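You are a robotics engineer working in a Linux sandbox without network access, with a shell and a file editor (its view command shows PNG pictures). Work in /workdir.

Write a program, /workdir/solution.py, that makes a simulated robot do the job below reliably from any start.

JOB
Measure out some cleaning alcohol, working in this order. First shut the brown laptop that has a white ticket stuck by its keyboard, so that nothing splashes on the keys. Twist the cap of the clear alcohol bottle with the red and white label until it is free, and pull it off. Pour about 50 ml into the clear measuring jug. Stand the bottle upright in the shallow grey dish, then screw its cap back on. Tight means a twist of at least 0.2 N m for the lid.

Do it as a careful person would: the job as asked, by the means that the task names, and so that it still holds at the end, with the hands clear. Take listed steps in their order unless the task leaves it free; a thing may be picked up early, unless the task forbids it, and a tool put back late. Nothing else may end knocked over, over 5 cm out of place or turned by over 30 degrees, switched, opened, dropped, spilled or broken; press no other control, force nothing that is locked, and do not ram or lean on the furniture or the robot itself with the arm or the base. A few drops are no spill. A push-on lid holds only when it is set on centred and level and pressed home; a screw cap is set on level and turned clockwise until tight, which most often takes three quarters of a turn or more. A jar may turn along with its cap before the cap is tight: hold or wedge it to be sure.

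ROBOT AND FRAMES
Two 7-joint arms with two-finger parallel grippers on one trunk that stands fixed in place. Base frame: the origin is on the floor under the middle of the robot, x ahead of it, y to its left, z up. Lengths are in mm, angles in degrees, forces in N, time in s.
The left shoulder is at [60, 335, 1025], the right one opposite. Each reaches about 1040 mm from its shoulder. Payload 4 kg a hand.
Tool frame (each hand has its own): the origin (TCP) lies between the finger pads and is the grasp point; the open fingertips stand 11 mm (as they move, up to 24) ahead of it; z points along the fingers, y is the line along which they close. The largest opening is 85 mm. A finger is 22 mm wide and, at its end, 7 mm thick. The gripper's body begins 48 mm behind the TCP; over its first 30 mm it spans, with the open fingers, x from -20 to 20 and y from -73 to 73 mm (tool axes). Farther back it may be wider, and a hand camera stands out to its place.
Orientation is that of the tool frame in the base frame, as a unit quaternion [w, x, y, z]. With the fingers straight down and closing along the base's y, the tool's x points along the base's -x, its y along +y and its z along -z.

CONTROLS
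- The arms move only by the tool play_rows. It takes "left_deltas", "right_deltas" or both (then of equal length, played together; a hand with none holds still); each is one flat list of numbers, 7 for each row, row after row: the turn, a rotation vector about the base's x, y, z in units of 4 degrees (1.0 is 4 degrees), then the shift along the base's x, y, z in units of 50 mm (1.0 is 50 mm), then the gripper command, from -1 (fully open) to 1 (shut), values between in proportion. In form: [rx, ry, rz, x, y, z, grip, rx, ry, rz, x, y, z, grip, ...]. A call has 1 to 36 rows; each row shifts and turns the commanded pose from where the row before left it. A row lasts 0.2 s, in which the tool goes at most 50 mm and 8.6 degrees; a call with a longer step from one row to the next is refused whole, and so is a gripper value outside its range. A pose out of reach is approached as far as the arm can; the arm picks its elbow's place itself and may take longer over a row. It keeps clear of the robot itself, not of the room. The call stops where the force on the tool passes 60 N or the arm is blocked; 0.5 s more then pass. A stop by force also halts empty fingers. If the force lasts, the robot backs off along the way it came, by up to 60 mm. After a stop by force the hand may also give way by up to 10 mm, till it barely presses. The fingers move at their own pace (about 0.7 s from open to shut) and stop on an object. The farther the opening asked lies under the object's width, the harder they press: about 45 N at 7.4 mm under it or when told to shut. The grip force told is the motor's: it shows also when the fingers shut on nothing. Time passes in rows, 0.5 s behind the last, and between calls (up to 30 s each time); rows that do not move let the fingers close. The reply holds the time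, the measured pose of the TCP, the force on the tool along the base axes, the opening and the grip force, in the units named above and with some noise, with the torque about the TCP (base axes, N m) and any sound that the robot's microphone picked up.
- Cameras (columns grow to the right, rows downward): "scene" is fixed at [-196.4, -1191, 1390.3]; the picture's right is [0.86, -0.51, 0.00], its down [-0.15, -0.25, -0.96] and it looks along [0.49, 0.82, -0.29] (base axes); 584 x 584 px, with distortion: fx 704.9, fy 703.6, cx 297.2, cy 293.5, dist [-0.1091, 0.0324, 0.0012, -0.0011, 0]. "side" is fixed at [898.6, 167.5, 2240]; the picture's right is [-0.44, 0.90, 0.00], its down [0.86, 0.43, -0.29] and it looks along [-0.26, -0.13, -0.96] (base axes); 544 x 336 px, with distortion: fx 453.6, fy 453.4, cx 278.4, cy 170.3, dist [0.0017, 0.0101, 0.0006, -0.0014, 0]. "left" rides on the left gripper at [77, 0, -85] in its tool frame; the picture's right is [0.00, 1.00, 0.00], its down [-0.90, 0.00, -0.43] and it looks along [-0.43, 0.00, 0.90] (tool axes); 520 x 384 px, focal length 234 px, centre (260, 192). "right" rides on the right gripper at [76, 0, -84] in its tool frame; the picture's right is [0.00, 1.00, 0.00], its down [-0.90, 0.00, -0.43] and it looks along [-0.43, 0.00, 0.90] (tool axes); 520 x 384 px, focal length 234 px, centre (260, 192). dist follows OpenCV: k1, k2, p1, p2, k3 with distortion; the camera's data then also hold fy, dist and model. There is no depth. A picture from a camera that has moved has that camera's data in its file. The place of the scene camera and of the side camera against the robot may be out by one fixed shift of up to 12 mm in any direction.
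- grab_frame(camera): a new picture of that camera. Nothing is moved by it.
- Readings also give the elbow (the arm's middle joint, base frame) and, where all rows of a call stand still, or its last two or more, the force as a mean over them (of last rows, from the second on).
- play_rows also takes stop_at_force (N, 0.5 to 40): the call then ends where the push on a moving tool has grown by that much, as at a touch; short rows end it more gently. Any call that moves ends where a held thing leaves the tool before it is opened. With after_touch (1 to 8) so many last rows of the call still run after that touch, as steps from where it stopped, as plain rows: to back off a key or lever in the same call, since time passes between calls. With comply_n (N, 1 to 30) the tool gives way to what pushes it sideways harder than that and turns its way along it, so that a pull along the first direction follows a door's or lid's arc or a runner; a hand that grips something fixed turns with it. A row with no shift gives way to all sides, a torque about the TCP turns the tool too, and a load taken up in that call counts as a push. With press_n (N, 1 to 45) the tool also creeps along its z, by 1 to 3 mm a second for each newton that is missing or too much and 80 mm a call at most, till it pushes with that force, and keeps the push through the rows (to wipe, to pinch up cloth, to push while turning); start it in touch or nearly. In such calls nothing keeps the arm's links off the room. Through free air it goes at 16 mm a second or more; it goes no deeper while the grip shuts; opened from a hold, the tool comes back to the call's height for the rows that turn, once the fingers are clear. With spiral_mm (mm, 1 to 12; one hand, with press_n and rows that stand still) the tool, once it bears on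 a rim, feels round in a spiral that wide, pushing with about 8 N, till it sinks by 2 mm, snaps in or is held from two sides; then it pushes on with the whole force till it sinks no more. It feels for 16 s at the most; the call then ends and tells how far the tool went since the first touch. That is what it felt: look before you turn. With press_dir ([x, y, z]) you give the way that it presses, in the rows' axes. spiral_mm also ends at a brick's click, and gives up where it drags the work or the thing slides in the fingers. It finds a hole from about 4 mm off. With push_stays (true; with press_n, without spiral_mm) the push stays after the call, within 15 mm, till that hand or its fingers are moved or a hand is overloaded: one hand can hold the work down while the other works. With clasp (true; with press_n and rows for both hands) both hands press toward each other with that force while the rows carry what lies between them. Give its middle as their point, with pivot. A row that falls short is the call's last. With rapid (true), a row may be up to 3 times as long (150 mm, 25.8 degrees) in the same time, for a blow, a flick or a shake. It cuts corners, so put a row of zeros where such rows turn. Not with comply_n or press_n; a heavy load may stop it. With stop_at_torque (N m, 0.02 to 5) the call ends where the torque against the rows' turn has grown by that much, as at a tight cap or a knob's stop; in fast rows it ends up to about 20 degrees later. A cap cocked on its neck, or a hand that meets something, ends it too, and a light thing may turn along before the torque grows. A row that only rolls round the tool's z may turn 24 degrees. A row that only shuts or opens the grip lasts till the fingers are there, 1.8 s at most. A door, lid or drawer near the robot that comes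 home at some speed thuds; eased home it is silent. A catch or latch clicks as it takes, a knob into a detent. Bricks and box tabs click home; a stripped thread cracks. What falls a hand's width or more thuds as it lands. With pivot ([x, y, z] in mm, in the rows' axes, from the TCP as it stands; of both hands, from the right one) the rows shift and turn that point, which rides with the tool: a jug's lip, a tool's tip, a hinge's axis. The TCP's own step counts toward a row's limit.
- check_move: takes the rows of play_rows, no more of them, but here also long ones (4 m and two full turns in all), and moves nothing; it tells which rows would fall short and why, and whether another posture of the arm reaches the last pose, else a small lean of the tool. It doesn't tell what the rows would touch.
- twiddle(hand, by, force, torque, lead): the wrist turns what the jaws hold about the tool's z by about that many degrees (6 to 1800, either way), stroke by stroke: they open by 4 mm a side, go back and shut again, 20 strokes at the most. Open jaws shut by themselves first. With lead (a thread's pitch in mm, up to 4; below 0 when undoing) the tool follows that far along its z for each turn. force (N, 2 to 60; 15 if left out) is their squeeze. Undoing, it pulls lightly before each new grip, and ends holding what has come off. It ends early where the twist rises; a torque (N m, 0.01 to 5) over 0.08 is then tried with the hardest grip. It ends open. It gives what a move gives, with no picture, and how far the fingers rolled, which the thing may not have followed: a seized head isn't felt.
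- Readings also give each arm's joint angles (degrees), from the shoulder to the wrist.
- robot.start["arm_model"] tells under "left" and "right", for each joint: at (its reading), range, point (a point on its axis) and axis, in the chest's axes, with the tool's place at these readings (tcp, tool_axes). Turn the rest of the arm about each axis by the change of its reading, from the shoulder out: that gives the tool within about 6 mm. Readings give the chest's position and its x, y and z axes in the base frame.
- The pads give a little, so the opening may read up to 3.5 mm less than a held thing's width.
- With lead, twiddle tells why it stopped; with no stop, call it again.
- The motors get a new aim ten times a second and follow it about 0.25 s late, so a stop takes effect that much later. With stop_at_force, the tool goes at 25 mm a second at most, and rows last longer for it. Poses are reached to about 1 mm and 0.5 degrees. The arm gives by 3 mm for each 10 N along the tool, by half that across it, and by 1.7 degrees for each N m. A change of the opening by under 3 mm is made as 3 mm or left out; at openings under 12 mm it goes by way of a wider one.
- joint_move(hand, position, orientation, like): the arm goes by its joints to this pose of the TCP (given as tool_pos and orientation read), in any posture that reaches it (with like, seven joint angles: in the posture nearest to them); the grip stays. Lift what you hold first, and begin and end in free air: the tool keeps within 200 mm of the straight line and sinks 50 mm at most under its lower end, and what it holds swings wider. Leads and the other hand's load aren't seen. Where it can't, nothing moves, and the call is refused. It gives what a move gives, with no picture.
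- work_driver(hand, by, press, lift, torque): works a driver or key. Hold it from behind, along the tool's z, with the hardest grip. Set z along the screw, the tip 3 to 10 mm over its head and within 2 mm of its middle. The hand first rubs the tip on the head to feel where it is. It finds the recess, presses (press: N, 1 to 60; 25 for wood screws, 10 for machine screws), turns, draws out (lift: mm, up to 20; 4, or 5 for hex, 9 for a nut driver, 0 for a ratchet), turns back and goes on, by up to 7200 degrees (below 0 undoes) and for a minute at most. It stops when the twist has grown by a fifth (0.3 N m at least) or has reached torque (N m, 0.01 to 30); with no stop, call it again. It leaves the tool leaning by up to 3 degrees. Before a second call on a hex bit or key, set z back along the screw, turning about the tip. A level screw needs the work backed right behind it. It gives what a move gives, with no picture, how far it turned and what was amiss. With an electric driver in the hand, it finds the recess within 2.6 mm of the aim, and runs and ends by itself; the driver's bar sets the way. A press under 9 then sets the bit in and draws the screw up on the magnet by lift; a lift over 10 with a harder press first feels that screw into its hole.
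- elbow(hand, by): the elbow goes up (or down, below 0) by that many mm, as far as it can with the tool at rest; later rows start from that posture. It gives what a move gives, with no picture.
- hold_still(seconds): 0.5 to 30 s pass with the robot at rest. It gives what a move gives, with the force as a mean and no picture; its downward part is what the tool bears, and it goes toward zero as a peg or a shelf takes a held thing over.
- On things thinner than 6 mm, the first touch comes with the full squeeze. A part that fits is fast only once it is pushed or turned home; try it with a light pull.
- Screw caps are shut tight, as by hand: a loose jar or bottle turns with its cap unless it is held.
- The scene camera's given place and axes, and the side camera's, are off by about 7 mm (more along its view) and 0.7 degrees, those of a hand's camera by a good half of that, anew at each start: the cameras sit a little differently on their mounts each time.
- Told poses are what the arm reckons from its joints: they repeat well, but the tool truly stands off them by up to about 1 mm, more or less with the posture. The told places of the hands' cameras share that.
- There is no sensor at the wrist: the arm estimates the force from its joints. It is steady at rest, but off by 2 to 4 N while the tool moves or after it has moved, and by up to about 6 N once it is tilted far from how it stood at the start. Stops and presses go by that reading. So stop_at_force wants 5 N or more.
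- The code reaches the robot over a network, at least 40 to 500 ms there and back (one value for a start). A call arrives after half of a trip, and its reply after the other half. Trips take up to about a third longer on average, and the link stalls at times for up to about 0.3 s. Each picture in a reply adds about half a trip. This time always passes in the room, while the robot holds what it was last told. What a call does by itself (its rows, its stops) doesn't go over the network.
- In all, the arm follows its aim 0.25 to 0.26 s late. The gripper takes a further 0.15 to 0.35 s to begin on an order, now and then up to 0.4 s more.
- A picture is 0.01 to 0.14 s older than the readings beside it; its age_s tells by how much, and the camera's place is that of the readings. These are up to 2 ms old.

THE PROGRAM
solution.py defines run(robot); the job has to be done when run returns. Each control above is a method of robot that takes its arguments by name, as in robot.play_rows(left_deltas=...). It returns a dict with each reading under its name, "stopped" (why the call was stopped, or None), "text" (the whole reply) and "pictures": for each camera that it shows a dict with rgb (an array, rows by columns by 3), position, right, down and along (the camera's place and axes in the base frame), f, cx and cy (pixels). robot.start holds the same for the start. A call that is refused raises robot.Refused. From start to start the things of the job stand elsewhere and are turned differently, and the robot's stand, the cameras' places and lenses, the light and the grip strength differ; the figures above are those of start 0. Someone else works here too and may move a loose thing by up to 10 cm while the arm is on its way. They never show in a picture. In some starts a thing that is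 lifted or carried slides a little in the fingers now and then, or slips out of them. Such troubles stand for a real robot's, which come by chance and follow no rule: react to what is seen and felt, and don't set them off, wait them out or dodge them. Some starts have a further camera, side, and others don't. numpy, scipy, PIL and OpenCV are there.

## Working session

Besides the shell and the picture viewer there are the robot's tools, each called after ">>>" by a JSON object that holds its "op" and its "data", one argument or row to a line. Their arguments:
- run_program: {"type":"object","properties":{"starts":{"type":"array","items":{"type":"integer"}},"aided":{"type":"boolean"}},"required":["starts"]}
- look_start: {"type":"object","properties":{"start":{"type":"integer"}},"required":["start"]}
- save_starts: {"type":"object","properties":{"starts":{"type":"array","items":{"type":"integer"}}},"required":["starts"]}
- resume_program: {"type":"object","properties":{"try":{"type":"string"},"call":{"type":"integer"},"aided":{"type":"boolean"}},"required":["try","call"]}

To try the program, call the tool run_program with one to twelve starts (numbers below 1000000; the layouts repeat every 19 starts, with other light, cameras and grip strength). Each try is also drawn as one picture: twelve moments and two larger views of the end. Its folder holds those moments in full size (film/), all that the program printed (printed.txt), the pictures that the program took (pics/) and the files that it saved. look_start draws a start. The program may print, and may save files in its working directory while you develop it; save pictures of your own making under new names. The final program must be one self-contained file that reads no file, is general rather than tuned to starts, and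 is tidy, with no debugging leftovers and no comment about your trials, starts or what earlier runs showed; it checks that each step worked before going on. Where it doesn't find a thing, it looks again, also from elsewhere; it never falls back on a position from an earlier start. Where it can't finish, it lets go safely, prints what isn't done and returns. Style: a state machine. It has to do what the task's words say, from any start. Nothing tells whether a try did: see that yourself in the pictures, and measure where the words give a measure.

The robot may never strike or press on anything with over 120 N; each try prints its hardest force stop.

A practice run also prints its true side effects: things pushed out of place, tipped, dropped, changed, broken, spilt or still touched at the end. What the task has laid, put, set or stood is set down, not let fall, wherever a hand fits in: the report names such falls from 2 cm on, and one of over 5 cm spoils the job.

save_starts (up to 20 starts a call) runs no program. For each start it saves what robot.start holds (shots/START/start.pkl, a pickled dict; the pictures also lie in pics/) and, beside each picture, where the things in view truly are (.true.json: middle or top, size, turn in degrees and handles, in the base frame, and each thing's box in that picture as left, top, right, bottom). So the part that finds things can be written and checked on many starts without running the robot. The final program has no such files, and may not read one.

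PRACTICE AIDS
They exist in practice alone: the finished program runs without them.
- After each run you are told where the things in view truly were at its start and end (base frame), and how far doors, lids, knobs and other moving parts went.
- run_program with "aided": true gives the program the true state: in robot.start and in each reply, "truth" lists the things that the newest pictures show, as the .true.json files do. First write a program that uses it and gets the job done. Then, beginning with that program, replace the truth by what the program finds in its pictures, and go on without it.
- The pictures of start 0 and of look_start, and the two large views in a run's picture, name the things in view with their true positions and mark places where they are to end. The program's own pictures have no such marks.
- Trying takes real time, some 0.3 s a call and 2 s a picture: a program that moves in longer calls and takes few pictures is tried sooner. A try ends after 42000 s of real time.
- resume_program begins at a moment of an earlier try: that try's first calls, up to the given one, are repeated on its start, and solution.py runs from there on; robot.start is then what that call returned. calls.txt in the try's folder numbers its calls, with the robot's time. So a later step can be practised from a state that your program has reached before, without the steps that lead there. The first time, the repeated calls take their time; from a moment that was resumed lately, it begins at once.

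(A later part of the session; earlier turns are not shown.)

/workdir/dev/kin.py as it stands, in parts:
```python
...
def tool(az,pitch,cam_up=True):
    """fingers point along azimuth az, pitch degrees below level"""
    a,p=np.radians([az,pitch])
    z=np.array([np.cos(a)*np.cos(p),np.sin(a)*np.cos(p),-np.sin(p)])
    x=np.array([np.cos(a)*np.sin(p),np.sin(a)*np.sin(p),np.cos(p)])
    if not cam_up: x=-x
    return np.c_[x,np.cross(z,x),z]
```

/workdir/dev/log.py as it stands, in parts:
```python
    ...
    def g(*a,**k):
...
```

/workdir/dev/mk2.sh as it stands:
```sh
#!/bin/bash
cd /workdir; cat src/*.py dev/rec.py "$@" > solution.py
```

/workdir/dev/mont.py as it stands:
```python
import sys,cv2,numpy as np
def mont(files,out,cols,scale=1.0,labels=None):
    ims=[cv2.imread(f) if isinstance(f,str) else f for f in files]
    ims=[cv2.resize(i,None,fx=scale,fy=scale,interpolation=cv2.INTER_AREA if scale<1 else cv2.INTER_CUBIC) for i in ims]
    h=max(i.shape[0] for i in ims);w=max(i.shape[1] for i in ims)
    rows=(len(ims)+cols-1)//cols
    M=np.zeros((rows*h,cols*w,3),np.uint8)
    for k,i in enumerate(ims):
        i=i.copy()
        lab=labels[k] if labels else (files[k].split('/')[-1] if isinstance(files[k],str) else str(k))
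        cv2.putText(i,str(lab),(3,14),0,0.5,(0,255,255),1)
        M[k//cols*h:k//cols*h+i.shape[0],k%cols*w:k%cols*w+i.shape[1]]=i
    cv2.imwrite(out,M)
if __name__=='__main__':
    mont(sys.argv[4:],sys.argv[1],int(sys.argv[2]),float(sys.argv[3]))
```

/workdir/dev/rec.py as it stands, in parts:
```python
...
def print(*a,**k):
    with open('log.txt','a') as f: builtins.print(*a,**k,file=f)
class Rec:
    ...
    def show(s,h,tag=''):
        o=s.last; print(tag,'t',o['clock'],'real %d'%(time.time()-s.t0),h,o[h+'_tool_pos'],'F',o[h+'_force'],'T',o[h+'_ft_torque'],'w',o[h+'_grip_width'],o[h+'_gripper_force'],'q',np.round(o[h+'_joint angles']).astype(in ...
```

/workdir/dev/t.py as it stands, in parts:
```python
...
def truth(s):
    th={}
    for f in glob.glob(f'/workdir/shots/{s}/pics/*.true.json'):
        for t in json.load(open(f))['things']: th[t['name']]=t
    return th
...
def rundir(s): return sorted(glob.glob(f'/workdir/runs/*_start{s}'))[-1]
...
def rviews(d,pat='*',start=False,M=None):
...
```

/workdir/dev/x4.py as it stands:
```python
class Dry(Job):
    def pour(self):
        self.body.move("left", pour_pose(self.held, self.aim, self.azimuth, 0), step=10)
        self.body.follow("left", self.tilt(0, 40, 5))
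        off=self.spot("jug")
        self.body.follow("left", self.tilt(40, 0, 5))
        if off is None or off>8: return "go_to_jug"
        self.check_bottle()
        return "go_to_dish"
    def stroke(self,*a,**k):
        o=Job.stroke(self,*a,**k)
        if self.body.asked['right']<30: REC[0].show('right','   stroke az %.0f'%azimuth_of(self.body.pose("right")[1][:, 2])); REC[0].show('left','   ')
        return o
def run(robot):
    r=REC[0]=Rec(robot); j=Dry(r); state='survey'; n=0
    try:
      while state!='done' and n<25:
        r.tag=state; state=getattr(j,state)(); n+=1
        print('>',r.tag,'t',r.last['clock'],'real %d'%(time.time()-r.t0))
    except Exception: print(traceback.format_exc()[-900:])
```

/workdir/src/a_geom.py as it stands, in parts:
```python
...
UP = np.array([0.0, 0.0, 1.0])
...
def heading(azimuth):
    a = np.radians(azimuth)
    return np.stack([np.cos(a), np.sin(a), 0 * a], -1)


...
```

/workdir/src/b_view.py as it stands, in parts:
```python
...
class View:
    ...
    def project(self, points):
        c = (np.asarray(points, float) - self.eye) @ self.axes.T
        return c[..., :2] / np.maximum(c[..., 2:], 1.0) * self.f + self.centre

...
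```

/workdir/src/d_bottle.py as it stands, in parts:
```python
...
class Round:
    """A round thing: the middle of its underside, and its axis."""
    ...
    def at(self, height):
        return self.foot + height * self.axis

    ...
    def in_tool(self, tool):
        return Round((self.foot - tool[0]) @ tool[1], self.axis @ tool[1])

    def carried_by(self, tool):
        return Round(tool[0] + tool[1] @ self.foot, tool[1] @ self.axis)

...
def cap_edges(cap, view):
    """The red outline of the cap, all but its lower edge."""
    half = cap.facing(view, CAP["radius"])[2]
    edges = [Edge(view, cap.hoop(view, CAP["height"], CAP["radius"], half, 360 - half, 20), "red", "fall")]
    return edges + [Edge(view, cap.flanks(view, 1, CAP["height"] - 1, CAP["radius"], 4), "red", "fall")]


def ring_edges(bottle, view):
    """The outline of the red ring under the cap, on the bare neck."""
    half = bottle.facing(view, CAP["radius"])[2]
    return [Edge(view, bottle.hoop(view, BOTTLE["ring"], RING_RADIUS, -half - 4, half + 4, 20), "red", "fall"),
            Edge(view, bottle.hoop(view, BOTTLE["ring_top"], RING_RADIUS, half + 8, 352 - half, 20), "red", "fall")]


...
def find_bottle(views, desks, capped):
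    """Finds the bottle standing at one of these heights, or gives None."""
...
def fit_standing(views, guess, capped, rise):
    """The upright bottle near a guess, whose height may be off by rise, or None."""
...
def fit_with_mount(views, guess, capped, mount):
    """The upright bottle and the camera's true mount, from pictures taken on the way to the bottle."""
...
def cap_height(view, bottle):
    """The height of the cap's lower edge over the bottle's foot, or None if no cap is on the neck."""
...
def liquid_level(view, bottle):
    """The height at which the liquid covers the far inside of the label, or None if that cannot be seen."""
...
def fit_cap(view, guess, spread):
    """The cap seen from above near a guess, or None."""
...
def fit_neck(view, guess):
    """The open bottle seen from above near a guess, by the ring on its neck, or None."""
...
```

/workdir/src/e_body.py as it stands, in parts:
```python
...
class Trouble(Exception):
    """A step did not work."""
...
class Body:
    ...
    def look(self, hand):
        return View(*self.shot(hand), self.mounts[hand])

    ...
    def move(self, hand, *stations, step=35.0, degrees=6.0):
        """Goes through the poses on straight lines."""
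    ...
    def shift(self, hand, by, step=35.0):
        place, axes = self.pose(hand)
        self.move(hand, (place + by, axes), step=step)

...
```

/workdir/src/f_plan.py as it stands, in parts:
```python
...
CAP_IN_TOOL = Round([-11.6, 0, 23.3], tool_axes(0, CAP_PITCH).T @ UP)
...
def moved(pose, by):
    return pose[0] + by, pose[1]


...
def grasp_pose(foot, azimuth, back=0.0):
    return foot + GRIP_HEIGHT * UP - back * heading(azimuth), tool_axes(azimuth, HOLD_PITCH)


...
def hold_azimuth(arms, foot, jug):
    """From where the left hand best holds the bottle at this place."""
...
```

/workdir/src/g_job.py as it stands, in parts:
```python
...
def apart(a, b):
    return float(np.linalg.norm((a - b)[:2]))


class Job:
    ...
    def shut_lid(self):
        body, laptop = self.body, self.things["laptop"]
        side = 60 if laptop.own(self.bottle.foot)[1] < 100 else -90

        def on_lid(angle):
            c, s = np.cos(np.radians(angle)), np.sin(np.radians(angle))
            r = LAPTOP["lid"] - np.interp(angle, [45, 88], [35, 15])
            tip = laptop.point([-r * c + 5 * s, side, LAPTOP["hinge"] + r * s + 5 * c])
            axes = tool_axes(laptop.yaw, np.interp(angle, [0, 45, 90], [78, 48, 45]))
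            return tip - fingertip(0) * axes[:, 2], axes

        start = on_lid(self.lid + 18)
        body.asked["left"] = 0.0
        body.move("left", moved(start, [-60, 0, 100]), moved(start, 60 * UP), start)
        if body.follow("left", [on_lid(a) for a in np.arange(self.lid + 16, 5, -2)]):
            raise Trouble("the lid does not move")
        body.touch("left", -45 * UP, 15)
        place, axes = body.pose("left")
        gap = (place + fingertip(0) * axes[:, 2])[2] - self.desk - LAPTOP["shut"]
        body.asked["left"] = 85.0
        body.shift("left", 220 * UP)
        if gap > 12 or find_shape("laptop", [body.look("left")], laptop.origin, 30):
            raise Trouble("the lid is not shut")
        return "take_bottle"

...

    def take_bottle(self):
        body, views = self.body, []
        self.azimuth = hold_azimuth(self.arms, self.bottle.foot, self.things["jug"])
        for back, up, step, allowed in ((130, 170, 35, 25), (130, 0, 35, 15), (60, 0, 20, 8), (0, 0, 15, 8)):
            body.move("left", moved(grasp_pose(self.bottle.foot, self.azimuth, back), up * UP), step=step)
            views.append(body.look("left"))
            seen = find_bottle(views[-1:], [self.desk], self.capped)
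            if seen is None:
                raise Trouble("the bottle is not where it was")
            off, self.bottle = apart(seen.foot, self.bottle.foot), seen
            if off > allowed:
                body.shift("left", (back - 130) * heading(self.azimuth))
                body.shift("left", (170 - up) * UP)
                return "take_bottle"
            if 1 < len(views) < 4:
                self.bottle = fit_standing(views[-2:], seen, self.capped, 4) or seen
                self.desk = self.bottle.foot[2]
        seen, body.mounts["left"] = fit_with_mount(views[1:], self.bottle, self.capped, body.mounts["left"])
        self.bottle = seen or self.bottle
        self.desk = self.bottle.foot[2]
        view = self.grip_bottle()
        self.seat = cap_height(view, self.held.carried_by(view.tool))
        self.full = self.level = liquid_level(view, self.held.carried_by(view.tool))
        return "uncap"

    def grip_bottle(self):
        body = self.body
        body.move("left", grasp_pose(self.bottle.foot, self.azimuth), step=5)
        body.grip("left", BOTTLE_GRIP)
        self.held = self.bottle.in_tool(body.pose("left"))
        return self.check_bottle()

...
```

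View /workdir/view/m.png

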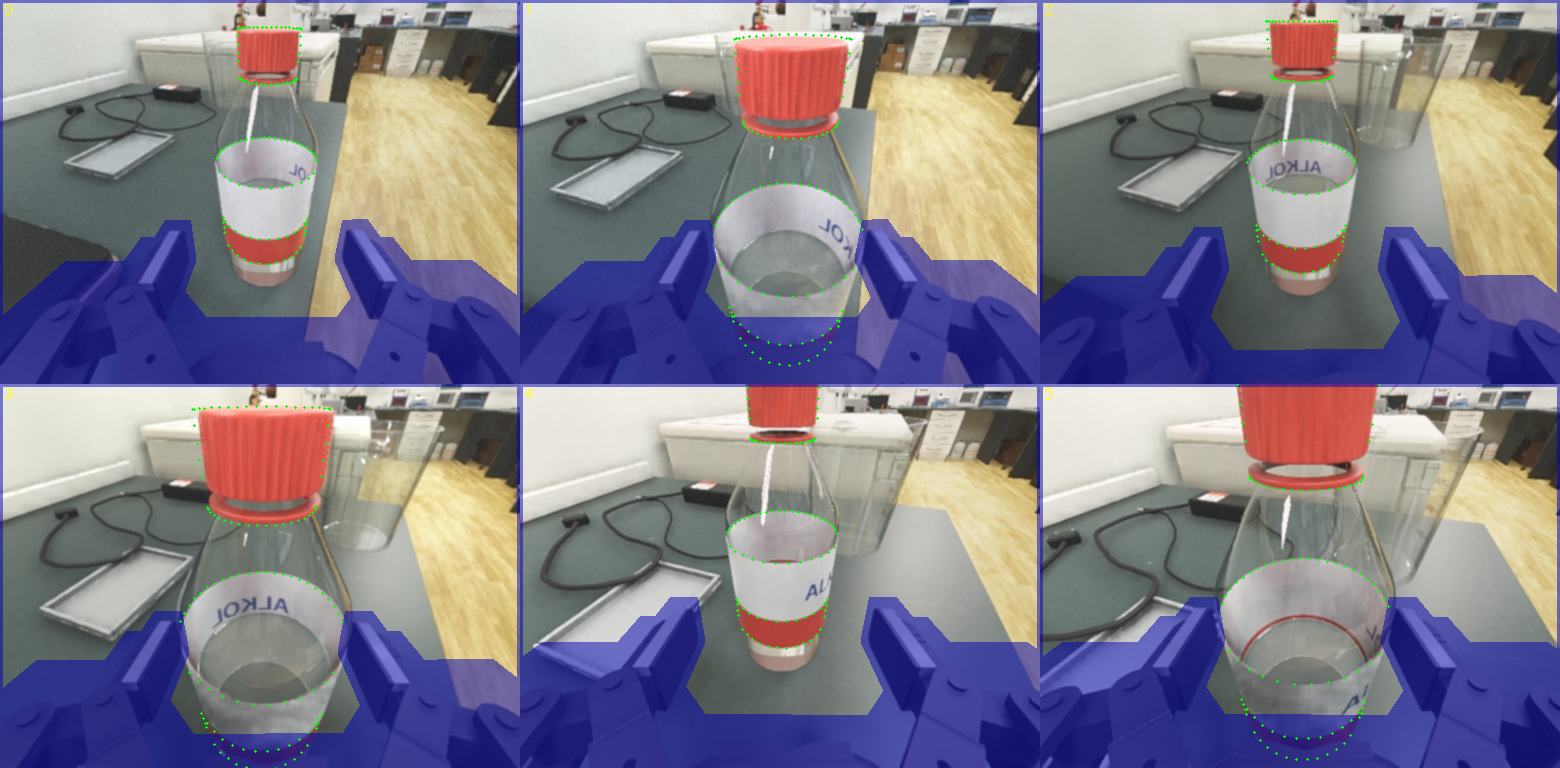

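```bash
cd /workdir; python3 - <<'E'
p='src/g_job.py'; s=open(p).read()
a=s.index('    def take_bottle'); b=s.index('    def grip_bottle')
s=s[:a]+'''    def find_bottle_again(self):
        """Looks for the bottle from over the place where the left hand is to come in."""
        body = self.body
        self.azimuth = hold_azimuth(self.arms, self.bottle.foot, self.things["jug"])
        for back, up in ((130, 170), (220, 220), (60, 300)):
            body.move("left", moved(grasp_pose(self.bottle.foot, self.azimuth, back), up * UP))
            seen = find_bottle([body.look("left")], [self.desk], self.capped)
            if seen:
                off, self.bottle = apart(seen.foot, self.bottle.foot), seen
                return "take_bottle" if off < 25 and back == 130 else "find_bottle_again"
        raise Trouble("the bottle was not found")

    def take_bottle(self):
        body, views = self.body, []
        for back, step in ((130, 35), (60, 20), (0, 15)):
            body.move("left", grasp_pose(self.bottle.foot, self.azimuth, back), step=step)
            views.append(body.look("left"))
            seen = fit_standing(views[-1:], self.bottle, self.capped, 2 if back == 130 else 0.5)
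            if seen is None or apart(seen.foot, self.bottle.foot) > 8:
                body.shift("left", (back - 130) * heading(self.azimuth))
                return "find_bottle_again"
            self.bottle = seen
        seen, body.mounts["left"] = fit_with_mount(views, self.bottle, self.capped, body.mounts["left"])
        self.bottle = seen or self.bottle
        self.desk = self.bottle.foot[2]
        view = self.grip_bottle()
        self.seat = cap_height(view, self.held.carried_by(view.tool))
        self.full = self.level = liquid_level(view, self.held.carried_by(view.tool))
        return "uncap"

'''+s[b:]
s=s.replace('''            raise Trouble("the lid is not shut")
        return "take_bottle"''','''            raise Trouble("the lid is not shut")
        return "find_bottle_again"''')
open(p,'w').write(s)
E
dev/mk2.sh dev/log.py dev/x4.py
```

```text
(no output)
```

>>> {"op": "run_program", "data": {
  "starts": [124,125,126,127],
  "aided": true
}}

```text
start 124: the program ran to its end; ended at 290 s after 135 calls; force stops 0; side effects: none; picture: runs/013_start124/film.png
truly, at the start (base frame, mm): ticketed laptop lid middle [909.0, 244.0, 914.0], turned to 70.0 degrees (shut 0.0, open 112.0); alcohol bottle middle [579.0, -6.0, 844.0], turned -59.0 degrees; measuring jug middle [797.0, -401.0, 832.0], turned 89.0 degrees; parts dish middle [850.0, -120.0, 766.0], turned 90.0 degrees; lid middle [579.0, -6.0, 923.0], turned -59.0 degrees
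truly, at the end (base frame, mm): ticketed laptop lid middle [818.0, 242.0, 786.0], turned to -0.0 degrees (shut 0.0, open 112.0); alcohol bottle middle [852.0, -120.0, 848.0], turned -52.0 degrees; measuring jug middle [797.0, -401.0, 832.0], turned 89.0 degrees; parts dish middle [850.0, -120.0, 766.0], turned 90.0 degrees; lid middle [851.0, -123.0, 934.0], turned 97.0 degrees; ticketed laptop middle [820.0, 242.0, 770.0], turned -89.0 degrees; mains lead middle [1001.0, -220.0, 771.0]; charger lead middle [901.0, -297.0, 763.0]; loose mains plug middle [1114.0, -241.0, 767.0], turned -33.0 degrees; laptop charger middle [950.0, -400.0, 775.0], turned 0.0 degrees
truly, parts that move: ticketed laptop lid turns from 0 (shut) to 112 (open) degrees: 70 at the start, -0 to 70 on the way, -0 at the end; right desk top drawer slides from 0 (shut) to 430 (open) mm: 0 at the start, 0 to 0 on the way, 0 at the end; right desk second drawer slides from 0 (shut) to 430 (open) mm: 0 at the start, 0 to 0 on the way, 0 at the end

start 125: the program ran to its end; ended at 257 s after 134 calls; force stops 0; side effects: none; picture: runs/013_start125/film.png
truly, at the start (base frame, mm): ticketed laptop lid middle [809.0, 344.0, 914.0], turned to 70.0 degrees (shut 0.0, open 112.0); alcohol bottle middle [558.0, 60.0, 844.0], turned 36.0 degrees; measuring jug middle [516.0, -218.0, 832.0], turned 83.0 degrees; parts dish middle [750.0, -20.0, 766.0], turned 90.0 degrees; lid middle [558.0, 60.0, 923.0], turned 36.0 degrees
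truly, at the end (base frame, mm): ticketed laptop lid middle [718.0, 342.0, 786.0], turned to -0.0 degrees (shut 0.0, open 112.0); alcohol bottle middle [748.0, -16.0, 848.0], turned 35.0 degrees; measuring jug middle [516.0, -218.0, 832.0], turned 83.0 degrees; parts dish middle [750.0, -20.0, 766.0], turned 90.0 degrees; lid middle [748.0, -16.0, 928.0], turned 104.0 degrees; ticketed laptop middle [720.0, 342.0, 770.0], turned -89.0 degrees; mains lead middle [902.0, -120.0, 772.0]; charger lead middle [799.0, -200.0, 763.0]; loose mains plug middle [1014.0, -141.0, 767.0], turned -33.0 degrees; laptop charger middle [850.0, -300.0, 775.0], turned 0.0 degrees
truly, parts that move: ticketed laptop lid turns from 0 (shut) to 112 (open) degrees: 70 at the start, -0 to 70 on the way, -0 at the end; ticketed laptop power button slides from 0 (shut) to 2 (open) mm: -0 at the start, -0 to -0 on the way, -0 at the end; ticketed laptop test button slides from 0 (shut) to 2 (open) mm: -0 at the start, -0 to -0 on the way, -0 at the end; right desk top drawer slides from 0 (shut) to 430 (open) mm: 0 at the start, 0 to 0 on the way, 0 at the end; right desk second drawer slides from 0 (shut) to 430 (open) mm: 0 at the start, 0 to 0 on the way, 0 at the end

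start 126: the program ran to its end; ended at 260 s after 141 calls; force stops 0; side effects: none; picture: runs/013_start126/film.png
truly, at the start (base frame, mm): ticketed laptop lid middle [759.0, 144.0, 914.0], turned to 70.0 degrees (shut 0.0, open 112.0); alcohol bottle middle [566.0, -236.0, 844.0], turned -95.0 degrees; measuring jug middle [548.0, -444.0, 832.0], turned -65.0 degrees; parts dish middle [700.0, -220.0, 766.0], turned 90.0 degrees; lid middle [566.0, -236.0, 923.0], turned -95.0 degrees; computer mouse middle [588.0, 599.0, 777.0], turned -80.0 degrees
truly, at the end (base frame, mm): ticketed laptop lid middle [668.0, 142.0, 786.0], turned to -0.0 degrees (shut 0.0, open 112.0); alcohol bottle middle [700.0, -222.0, 848.0], turned -96.0 degrees; measuring jug middle [548.0, -444.0, 832.0], turned -65.0 degrees; parts dish middle [700.0, -220.0, 766.0], turned 90.0 degrees; lid middle [700.0, -222.0, 928.0], turned -6.0 degrees; ticketed laptop middle [670.0, 142.0, 770.0], turned -89.0 degrees; mains lead middle [852.0, -320.0, 772.0]; charger lead middle [749.0, -400.0, 763.0]; loose mains plug middle [964.0, -341.0, 767.0], turned -33.0 degrees; laptop charger middle [800.0, -500.0, 775.0], turned 0.0 degrees; charger tip middle [939.0, -460.0, 765.0], turned 11.0 degrees
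truly, parts that move: ticketed laptop lid turns from 0 (shut) to 112 (open) degrees: 70 at the start, -0 to 70 on the way, -0 at the end; ticketed laptop power button slides from 0 (shut) to 2 (open) mm: -0 at the start, -0 to -0 on the way, -0 at the end; ticketed laptop test button slides from 0 (shut) to 2 (open) mm: -0 at the start, -0 to -0 on the way, -0 at the end; right desk top drawer slides from 0 (shut) to 430 (open) mm: 0 at the start, 0 to 0 on the way, 0 at the end; right desk second drawer slides from 0 (shut) to 430 (open) mm: 0 at the start, 0 to 0 on the way, 0 at the end

start 127: the program ran to its end; ended at 284 s after 141 calls; force stops 0; side effects: none; picture: runs/013_start127/film.png
truly, at the start (base frame, mm): ticketed laptop lid middle [909.0, 194.0, 914.0], turned to 70.0 degrees (shut 0.0, open 112.0); alcohol bottle middle [581.0, -114.0, 844.0], turned 44.0 degrees; measuring jug middle [654.0, -291.0, 832.0], turned -108.0 degrees; parts dish middle [850.0, -170.0, 766.0], turned 90.0 degrees; lid middle [581.0, -114.0, 923.0], turned 44.0 degrees
truly, at the end (base frame, mm): ticketed laptop lid middle [818.0, 192.0, 786.0], turned to -0.0 degrees (shut 0.0, open 112.0); alcohol bottle middle [850.0, -171.0, 848.0], turned 52.0 degrees; measuring jug middle [654.0, -291.0, 832.0], turned -108.0 degrees; parts dish middle [850.0, -170.0, 766.0], turned 90.0 degrees; lid middle [850.0, -171.0, 928.0], turned 133.0 degrees; ticketed laptop middle [820.0, 192.0, 770.0], turned -89.0 degrees; mains lead middle [1002.0, -270.0, 772.0]; charger lead middle [899.0, -350.0, 763.0]; loose mains plug middle [1114.0, -291.0, 767.0], turned -33.0 degrees; laptop charger middle [950.0, -450.0, 775.0], turned 0.0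 degrees
truly, parts that move: ticketed laptop lid turns from 0 (shut) to 112 (open) degrees: 70 at the start, -0 to 70 on the way, -0 at the end; ticketed laptop power button slides from 0 (shut) to 2 (open) mm: -0 at the start, -0 to -0 on the way, -0 at the end; ticketed laptop test button slides from 0 (shut) to 2 (open) mm: -0 at the start, -0 to -0 on the way, -0 at the end; right desk top drawer slides from 0 (shut) to 430 (open) mm: 0 at the start, 0 to 0 on the way, 0 at the end; right desk second drawer slides from 0 (shut) to 430 (open) mm: 0 at the start, 0 to 0 on the way, 0 at the end
```

```bash
cd /workdir; sed -n '/> take_bottle/,$p' runs/013_start124/log.txt | cut -c1-190 | sed 's/ q \[.*//' | grep -v ' left \['; echo; sed -n '/> go_to_dish/,$p' runs/013_start125/log.txt | cut -c1-190| sed 's/ q \[.*//'
```

```text
> take_bottle t 84.7 real 215
  #10 fit_cap  R[579.3  -6.3 915.1] lean 0.0 err [-0.7 -0.3 -0.9] intool [-36.6   0.7  54.3]
   stroke az 77 t 102.0 real 269 right [578.2, -13.0, 941.4] F [0.6, 3.6, 1.3] T [-0.5, 0.0, -0.02] w 29.0 42.8
  #11 fit_held  R[578.9  -6.  759.9] lean 0.5 err [ 0.3  0.4 -0.1] intool [-78.4  -0.3  17.2]
  #11 cap_height  156.1 
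   stroke az 77 t 117.2 real 314 right [578.0, -12.7, 942.1] F [0.2, 2.1, 0.5] T [-0.3, 0.15, 0.06] w 29.0 43.1
  #12 fit_held  R[579.1  -5.8 759.8] lean 0.3 err [ 0.3 -0.2 -0.2] intool [-78.3  -0.2  17.6]
  #12 cap_height  157.1 
   stroke az 77 t 133.0 real 372 right [578.4, -12.2, 943.7] F [-1.1, 1.8, 1.5] T [-0.44, 0.03, 0.11] w 29.0 42.1
  #13 fit_held  R[579.2  -6.  759.8] lean 0.2 err [-0.5 -0.1 -0.3] intool [-78.3  -0.2  17.7]
  #13 cap_height  158.1 
   stroke az 77 t 148.5 real 433 right [577.7, -11.5, 943.7] F [-0.2, 3.0, 2.0] T [-0.52, 0.02, -0.05] w 29.0 42.7
  #14 fit_held  R[579.2  -5.9 759.7] lean 0.3 err [ 0.3 -0.4 -0.3] intool [-78.2  -0.2  17.6]
  #14 cap_height  158.2 
  #15 fit_cap  R[579.5  -6.4 975.4] lean 0.0 err [ 0.4 -0.4 -0.6] intool [-12.   -0.   23.2]
> uncap t 157.8 real 477
  #16 find_shape jug P[ 798.4 -415.8] 88 err [ 1.6 -0.3]
  #17 fit_held  R[ 844.2 -309.7  914.5] lean 0.4 err [-0.1 -0.2 -0.5] intool [-78.6  -0.4  16.9]
> go_to_jug t 173.9 real 543
   [play_rows] stops so far: 1 | stopped in row 8 (left hand): the arm was blocked; the commanded pose is now the measured one
   [hold_still] stops so far: 1
  #18 find_shape jug P[ 798.2 -415.9] 89 err [ 1.4 -0.4]
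   [play_rows] stops so far: 1
   [hold_still] stops so far: 1
  #19 fit_held  R[ 843.5 -308.6  897.5] lean 0.7 err [ 0.3  0.6 -0.5] intool [-78.5  -0.4  17.2]
> pour t 184.3 real 588
   [play_rows] stops so far: 1
   [play_rows] stops so far: 1
   [hold_still] stops so far: 1
  #20 fit_held  R[796.8  -2.7 814.8] lean 0.3 err [-0.2 -0.4 -0.2] intool [-78.3  -0.1  18. ]
   [play_rows] stops so far: 1
   [hold_still] stops so far: 1
  #21 find_shape dish P[ 850.6 -120.9] 90 err [ 0.6 -0.9]
> go_to_dish t 199.8 real 638
   [play_rows] stops so far: 1
   [hold_still] stops so far: 1
  #22 fit_held  R[ 851.1 -120.4  814.5] lean 0.3 err [-0.2 -0.8 -0.5] intool [-78.3  -0.2  17.8]
   [play_rows] stops so far: 1
   [hold_still] stops so far: 1
  #23 find_shape dish None 
   [play_rows] stops so far: 1 | stopped in row 12 (left hand): force
   [play_rows] stops so far: 1
   [hold_still] stops so far: 1
  #24 fit_standing  R[ 851.3 -120.7  763.8] lean 0.0 err [-0.7  0.3 -0.2]
   [play_rows] stops so far: 1
   [play_rows] stops so far: 1
   [hold_still] stops so far: 1
  #25 fit_held  R[ 852.1 -121.4  763.6] lean 0.3 err [ 0.3 -0.7 -0.4] intool [-78.4  -0.1  17.5]
  #26 find_shape dish None 
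> stand_bottle t 220.3 real 721
   [play_rows] stops so far: 1
   [hold_still] stops so far: 1
  #27 fit_cap  R[ 827.6 -165.6  946.7] lean 0.3 err [ 0.5 -1.6 -0.3] intool [-12.9   1.4  22.6]
  #27 fit_neck  R[ 852.7 -121.8  764. ] lean 0.0 err [0.7 0.2 0. ]
   [play_rows] stops so far: 1
   [play_rows] stops so far: 1 | stopped in row 7 (right hand): force
   [hold_still] stops so far: 1
  #28 fit_held  R[ 851.9 -121.5  763.4] lean 0.3 err [ 0.2 -0.8 -0.6] intool [-78.5  -0.1  17.3]
  #28 cap_height  168.0 
   [play_rows] stops so far: 1
   [hold_still] stops so far: 1
  #29 fit_held  R[ 851.6 -121.4  763.5] lean 0.4 err [-0.   0.3 -0.5] intool [-78.4   0.1  17.1]
  #29 cap_height  155.1 
> set_cap t 235.9 real 776
   [play_rows] stops so far: 1
   [play_rows] stops so far: 1
   [play_rows] stops so far: 1
   stroke az -25 t 245.7 real 807 right [848.5, -118.1, 946.9] F [-2.0, 4.0, 5.0] T [-0.17, -0.14, -0.02] w 32.9 39.6
   [hold_still] stops so far: 1
  #30 fit_held  R[ 850.8 -122.1  763.8] lean 1.3 err [-0.1 -0.6 -0.2] intool [-78.7  -0.1  16.3]
  #30 cap_height  None 
   [play_rows] stops so far: 1
   [play_rows] stops so far: 1
   [play_rows] stops so far: 1
   [play_rows] stops so far: 1
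   [play_rows] stops so far: 1
   stroke az -25 t 262.0 real 864 right [846.2, -119.8, 944.9] F [-1.1, -2.0, 1.4] T [-0.28, -0.11, -0.13] w 32.5 37.9
   [hold_still] stops so far: 1
  #31 fit_held  R[ 851.6 -120.2  763.6] lean 0.5 err [-0.7 -0.5 -0.4] intool [-78.5   0.   16.7]
  #31 cap_height  None 
   [play_rows] stops so far: 1
   [play_rows] stops so far: 1
   [play_rows] stops so far: 1
   [play_rows] stops so far: 1
   [play_rows] stops so far: 1 | stopped in row 12 (right hand): the torque grew by the amount asked; the commanded pose is now the measured one
   stroke az 23 t 276.5 real 922 right [846.8, -125.7, 945.9] F [-0.6, 0.9, 0.5] T [-0.31, -0.04, -0.17] w 32.5 40.0
   [hold_still] stops so far: 1
  #32 fit_held  R[ 851.2 -120.3  763.7] lean 0.4 err [-0.3 -0.6 -0.4] intool [-78.5   0.1  16.8]
  #32 cap_height  None 
   [play_rows] stops so far: 1
> tighten t 280.6 real 939
   [play_rows] stops so far: 1
   [play_rows] stops so far: 1
   [play_rows] stops so far: 1
   [play_rows] stops so far: 1
> let_go t 289.6 real 964

> go_to_dish t 174.8 real 576
  #22 fit_held  R[746.7 -17.  815.6] lean 0.4 err [-0.1 -1.6 -0.4] intool [-80.8  -0.2  19.8]
  #23 find_shape dish None 
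   [play_rows] stopped in row 12 (left hand): force
  #24 fit_standing  R[747.2 -16.8 764.2] lean 0.0 err [-0.8 -0.8  0.2]
  #25 fit_held  R[747.9 -17.  764.1] lean 0.0 err [-0.1 -1.   0.1] intool [-79.    0.2  18.4]
  #26 find_shape dish None 
> stand_bottle t 191.0 real 645
  #27 fit_cap  R[729.1 -65.6 945.5] lean 0.3 err [-0.9  0.4 -2.5] intool [-13.3  -0.3  21.1]
  #27 fit_neck  R[747.2 -14.9 764.4] lean 0.0 err [-1.8  1.1  0.4]
   [play_rows] stopped in row 6 (right hand): force
  #28 fit_held  R[748.  -16.7 764.1] lean 0.1 err [-0.9 -0.8  0.1] intool [-79.    0.1  18.3]
  #28 cap_height  None 
  #29 fit_held  R[748.  -16.6 764.2] lean 0.1 err [-1.  -0.7  0.2] intool [-79.    0.1  18.1]
  #29 cap_height  158.2 
> set_cap t 203.2 real 688
   stroke az -20 t 214.9 real 736 right [741.4, -13.1, 946.9] F [4.0, -2.4, 1.0] T [0.1, -0.6, 0.32] w 29.7 37.5
    t 214.9 real 736 left [746.9, -16.0, 845.1] F [-11.1, -2.9, -2.3] T [-0.09, -0.61, 1.18] w 59.1 35.7
  #30 fit_held  R[747.5 -16.8 764.1] lean 0.2 err [-0.7 -1.1  0.1] intool [-79.    0.1  18.1]
  #30 cap_height  157.3 
   stroke az -20 t 231.7 real 792 right [741.8, -12.7, 946.3] F [3.3, -1.0, 0.7] T [0.03, -0.34, 0.17] w 29.0 37.1
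    t 231.7 real 792 left [747.4, -15.7, 845.0] F [-7.8, -2.6, -2.2] T [0.03, -0.24, 1.21] w 58.8 35.4
  #31 fit_held  R[747.7 -16.7 763.9] lean 0.1 err [-0.2 -0.9 -0.1] intool [-79.1   0.2  18.2]
  #31 cap_height  156.3 
   [play_rows] stopped in row 22 (right hand): the torque grew by the amount asked; the commanded pose is now the measured one
   stroke az -14 t 245.7 real 837 right [741.7, -12.8, 945.4] F [0.8, -3.1, -1.9] T [0.09, -0.55, 0.19] w 29.7 37.0
    t 245.7 real 837 left [747.3, -15.4, 845.1] F [-7.2, -2.1, -2.0] T [-0.16, -0.5, 1.21] w 58.8 35.4
  #32 fit_held  R[747.6 -16.6 763.9] lean 0.2 err [-0.2 -0.7 -0.1] intool [-79.1   0.2  18.4]
  #32 cap_height  155.3 
> tighten t 248.7 real 848
> let_go t 256.7 real 867
```

```bash
cd /workdir; sed -i "s/extra=\[l for l in o\['text'\].split('\\\\n') if not l.startswith(('left','right','chest','clock','taken','every row'))\]/extra=[l for l in o['text'].split('\\\\n') if not l.startswith(('left','right','chest','clock','taken','every row','stops so far'))]/" dev/rec.py; grep -c 'stops so far' dev/rec.py; for s in 126 127; do sed -n '/> uncap/,$p' runs/013_start$s/log.txt | cut -c1-150| sed 's/ q \[.*//' | grep -v 'fit_held'; done; cat > /tmp/a.py <<'E'
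exec(open('/workdir/dev/t.py').read())
ims=[];lab=[]
for s,ns in ((124,(21,23,26,27,28,29,30,32)),(125,(23,27,28,29))):
    for v in rviews(rundir(s)):
        if int(v.name[:3]) in ns: ims.append(show(v,(),1,0.8)); lab.append(f'{s} {v.name}')
mont(ims,'view/m.png',4,0.9,lab)
E
python3 /tmp/a.py
```

```text
1
> uncap t 141.0 real 427
  #16 find_shape jug P[ 541.2 -432.5] 259 err [-0.7 -1.6]
> go_to_jug t 151.6 real 468
  #18 find_shape jug P[ 541.2 -432.5] 260 err [-0.7 -1.6]
> pour t 159.7 real 497
  #21 find_shape dish P[ 699.4 -221.5] 90 err [-0.6 -1.5]
> go_to_dish t 171.4 real 537
  #23 find_shape dish None 
   [play_rows] stopped in row 11 (left hand): force
  #24 fit_standing  R[ 701.1 -222.9  764.6] lean 0.0 err [0.1 0.1 0.6]
  #26 find_shape dish None 
> stand_bottle t 187.3 real 605
  #27 fit_cap  R[ 675.6 -266.5  945.9] lean 0.1 err [-0.4 -0.5 -2.1] intool [-11.8   0.2  22.4]
  #27 fit_neck  R[ 700.8 -224.   764.8] lean 0.0 err [-0.2 -1.   0.8]
  #28 cap_height  158.1 
  #29 cap_height  158.1 
> set_cap t 200.9 real 665
   stroke az -30 t 209.8 real 707 right [696.0, -220.0, 947.6] F [2.5, -0.9, -1.3] T [0.25, -0.08, 0.01] w 29.2 36.0
    t 209.8 real 707 left [700.8, -222.7, 844.2] F [1.0, -3.4, -1.0] T [-0.03, 0.39, 0.02] w 61.2 30.7
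  #30 cap_height  157.0 
   stroke az -31 t 223.8 real 761 right [696.0, -220.5, 946.1] F [3.5, -0.4, 1.5] T [0.27, 0.32, -0.05] w 29.6 35.7
    t 223.8 real 761 left [700.9, -222.5, 844.3] F [1.1, -3.8, 0.7] T [0.09, 0.05, -0.05] w 61.2 30.7
  #31 cap_height  155.9 
   stroke az -30 t 239.1 real 816 right [695.3, -219.7, 945.4] F [-0.9, 0.5, 0.2] T [-0.11, 0.31, 0.21] w 29.2 36.1
    t 239.1 real 816 left [701.1, -222.2, 844.3] F [4.8, -2.9, 0.4] T [0.2, 0.35, -0.25] w 61.2 31.1
  #32 cap_height  155.0 
   [play_rows] stopped in row 3 (right hand): the torque grew by the amount asked; the commanded pose is now the measured one
   stroke az 56 t 249.3 real 849 right [696.7, -227.9, 946.0] F [0.0, 1.9, 1.7] T [-0.12, -0.06, -0.19] w 29.6 36.2
    t 249.3 real 849 left [699.8, -221.7, 844.3] F [-0.6, -2.4, -0.4] T [-0.04, 0.16, 0.33] w 61.2 30.7
  #33 cap_height  155.0 
> tighten t 252.5 real 861
> let_go t 260.1 real 879
> uncap t 159.7 real 481
  #16 find_shape jug P[ 659.8 -276.6] 247 err [1.3 0.6]
> go_to_jug t 170.8 real 522
  #18 find_shape jug P[ 659.4 -276.4] 247 err [0.9 0.8]
> pour t 179.7 real 561
  #21 find_shape dish P[ 849.8 -169.9] 90 err [-0.2  0.1]
> go_to_dish t 191.3 real 607
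  #23 find_shape dish None 
   [play_rows] stopped in row 12 (left hand): force
  #24 fit_standing  R[ 850.7 -169.9  763.9] lean 0.0 err [ 0.7  0.1 -0.1]
  #26 find_shape dish None 
> stand_bottle t 209.6 real 684
  #27 fit_cap  R[ 822.7 -211.7  944.5] lean 0.2 err [-0.3 -0.7 -2.5] intool [-12.    0.1  24.7]
  #27 fit_neck  R[ 849.9 -170.3  764.4] lean 0.0 err [-0.1 -0.3  0.4]
  #28 cap_height  158.1 
  #29 cap_height  158.1 
> set_cap t 224.6 real 748
   stroke az -19 t 233.2 real 777 right [844.3, -168.2, 946.6] F [0.0, -1.5, 0.6] T [0.48, 0.26, 0.18] w 29.2 40.6
    t 233.2 real 777 left [849.9, -169.5, 844.1] F [-1.1, -3.0, 1.1] T [0.08, 0.24, 0.31] w 60.5 40.4
  #30 cap_height  157.1 
   stroke az -19 t 246.8 real 820 right [843.9, -168.7, 947.1] F [0.8, -0.7, 3.1] T [0.18, 0.21, 0.09] w 29.2 40.2
    t 246.8 real 820 left [849.3, -169.7, 844.1] F [-2.3, -2.6, -0.5] T [0.01, 0.21, 0.15] w 60.5 40.1
  #31 cap_height  156.3 
   stroke az -19 t 260.4 real 867 right [843.5, -168.4, 945.5] F [0.8, -3.0, 0.6] T [0.24, 0.23, 0.19] w 29.2 40.7
    t 260.4 real 867 left [849.7, -169.5, 843.9] F [-2.0, -0.2, -1.0] T [-0.09, -0.13, 0.09] w 60.5 40.2
  #32 cap_height  155.6 
   [play_rows] stopped in row 9 (right hand): the torque grew by the amount asked; the commanded pose is now the measured one
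   stroke az 23 t 272.5 real 912 right [844.0, -172.7, 945.2] F [-1.0, -1.8, 1.5] T [0.42, 0.26, 0.14] w 29.6 40.3
    t 272.5 real 912 left [849.9, -169.5, 844.1] F [-0.8, -1.7, 0.0] T [0.03, 0.11, 0.29] w 60.5 39.8
  #33 cap_height  155.1 
> tighten t 276.0 real 925
> let_go t 284.1 real 949
```

View /workdir/view/m.png

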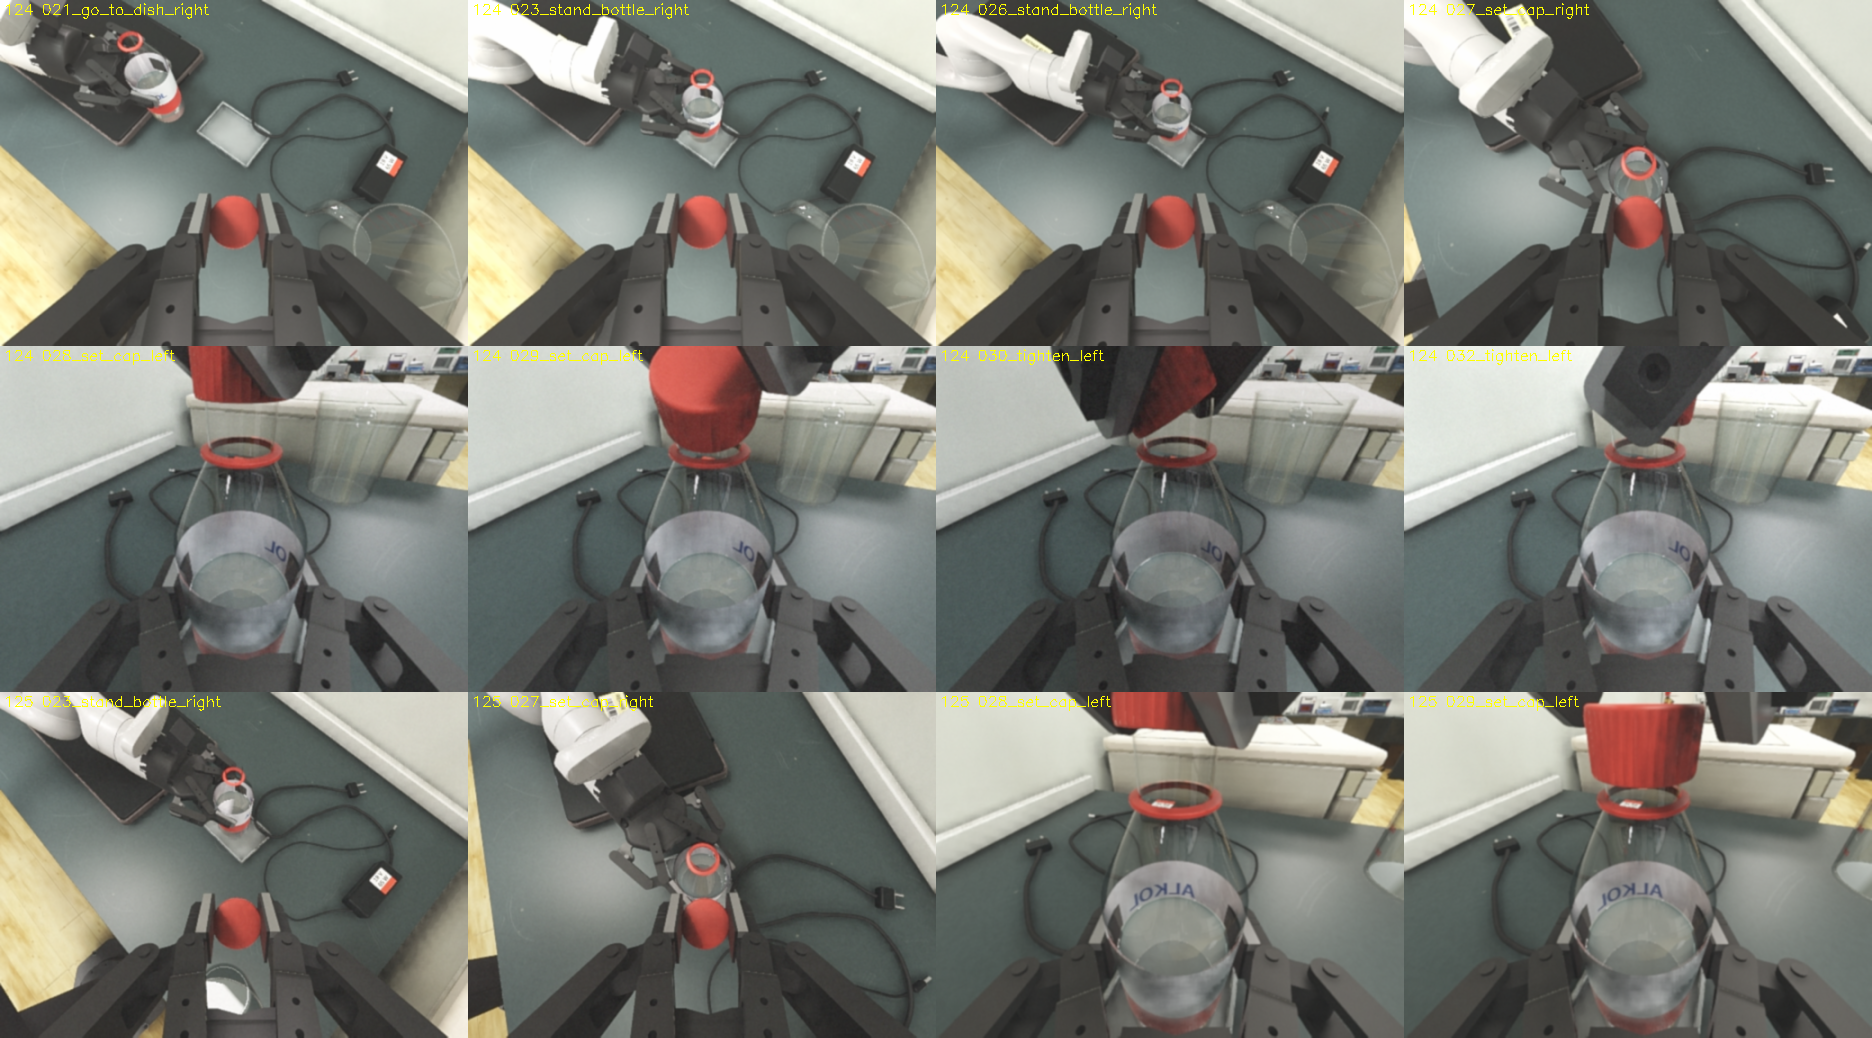

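```bash
cd /workdir; cat > /tmp/a.py <<'E'
exec(open('/workdir/dev/t.py').read())
ims=[];lab=[]
for s in (124,125,126,127):
    V={int(v.name[:3]):v for v in rviews(rundir(s))}
    for n in (15,27):
        v=V[n]; g=CAP_IN_TOOL.carried_by(v.tool); c=fit_cap(v,g,(3,3,3))
        E=cap_edges(c,v)
        if n==27:
            b=fit_neck(v,Round(np.append(v.truth['alcohol bottle']['centre'][:2],764))); E+=ring_edges(b,v)
        print(s,n,c.in_tool(v.tool).foot,v.opening,v.truth['lid'], (v.eye-v.tool[0])@v.tool[1])
        im=show(v,E,4,.8); u=(v.project(g.at(16))*4).astype(int)
        ims.append(im[u[1]-360:u[1]+160,u[0]-190:u[0]+190]); lab.append(f'{s} {n}')
mont(ims,'view/m.png',4,1,lab)
E
python3 /tmp/a.py; grep -n '' runs/013_start124/calls.txt | sed -n 68,84p | cut -c1-200
```

```text
124 15 [-12.02   0.15  23.36] 29.0 {'name': 'lid', 'centre': [579.0, -6.0, 984.0], 'size': [30.0, 30.0, 16.0], 'yaw': -58.0, 'tilt': 1, 'foot_top_z': [976.0, 992.0]} [ 75.17   0.04 -86.71]
124 27 [-12.13   1.63  21.7 ] 29.0 {'name': 'lid', 'centre': [827.0, -164.0, 955.0], 'size': [30.0, 30.0, 16.0], 'yaw': -72.0, 'tilt': 1, 'foot_top_z': [947.0, 964.0]} [ 75.17   0.04 -86.71]
125 15 [-10.9   -0.29  21.23] 29.0 {'name': 'lid', 'centre': [559.0, 60.0, 987.0], 'size': [30.0, 30.0, 16.0], 'yaw': 34.0, 'tilt': 1, 'foot_top_z': [979.0, 995.0]} [ 83.78  -2.18 -91.47]
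125 27 [-11.99  -0.19  19.51] 29.0 {'name': 'lid', 'centre': [730.0, -66.0, 956.0], 'size': [30.0, 30.0, 16.0], 'yaw': 19.0, 'tilt': 6, 'foot_top_z': [946.0, 967.0]} [ 83.78  -2.18 -91.47]
126 15 [-11.9    0.11  23.53] 29.2 {'name': 'lid', 'centre': [565.0, -237.0, 984.0], 'size': [30.0, 30.0, 16.0], 'yaw': -96.0, 'tilt': 0, 'foot_top_z': [976.0, 992.0]} [ 77.3   -0.02 -85.23]
126 27 [-12.08   0.22  22.66] 29.2 {'name': 'lid', 'centre': [676.0, -266.0, 956.0], 'size': [30.0, 30.0, 16.0], 'yaw': -96.0, 'tilt': 2, 'foot_top_z': [947.0, 964.0]} [ 77.3   -0.02 -85.23]
127 15 [-10.64   0.08  23.47] 29.2 {'name': 'lid', 'centre': [582.0, -113.0, 984.0], 'size': [30.0, 30.0, 16.0], 'yaw': 45.0, 'tilt': 0, 'foot_top_z': [976.0, 993.0]} [ 77.92   2.12 -90.3 ]
127 27 [-12.06  -0.03  24.67] 29.2 {'name': 'lid', 'centre': [823.0, -211.0, 955.0], 'size': [30.0, 30.0, 16.0], 'yaw': 33.0, 'tilt': 0, 'foot_top_z': [947.0, 963.0]} [ 77.92   2.12 -90.3 ]
68:68 164.4 s hold_still
69:69 164.7 s grab_frame
70:70 172.6 s play_rows
71:71 173.9 s hold_still
72:72 174.1 s grab_frame
73:73 175.9 s play_rows
74:74 178.8 s play_rows
75:75 180.1 s hold_still
76:76 180.4 s grab_frame
77:77 183.0 s play_rows
78:78 184.3 s hold_still
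79:79 184.6 s grab_frame
80:80 191.4 s play_rows
81:81 193.2 s play_rows
82:82 194.5 s hold_still
83:83 194.8 s grab_frame
84:84 198.5 s play_rows
```

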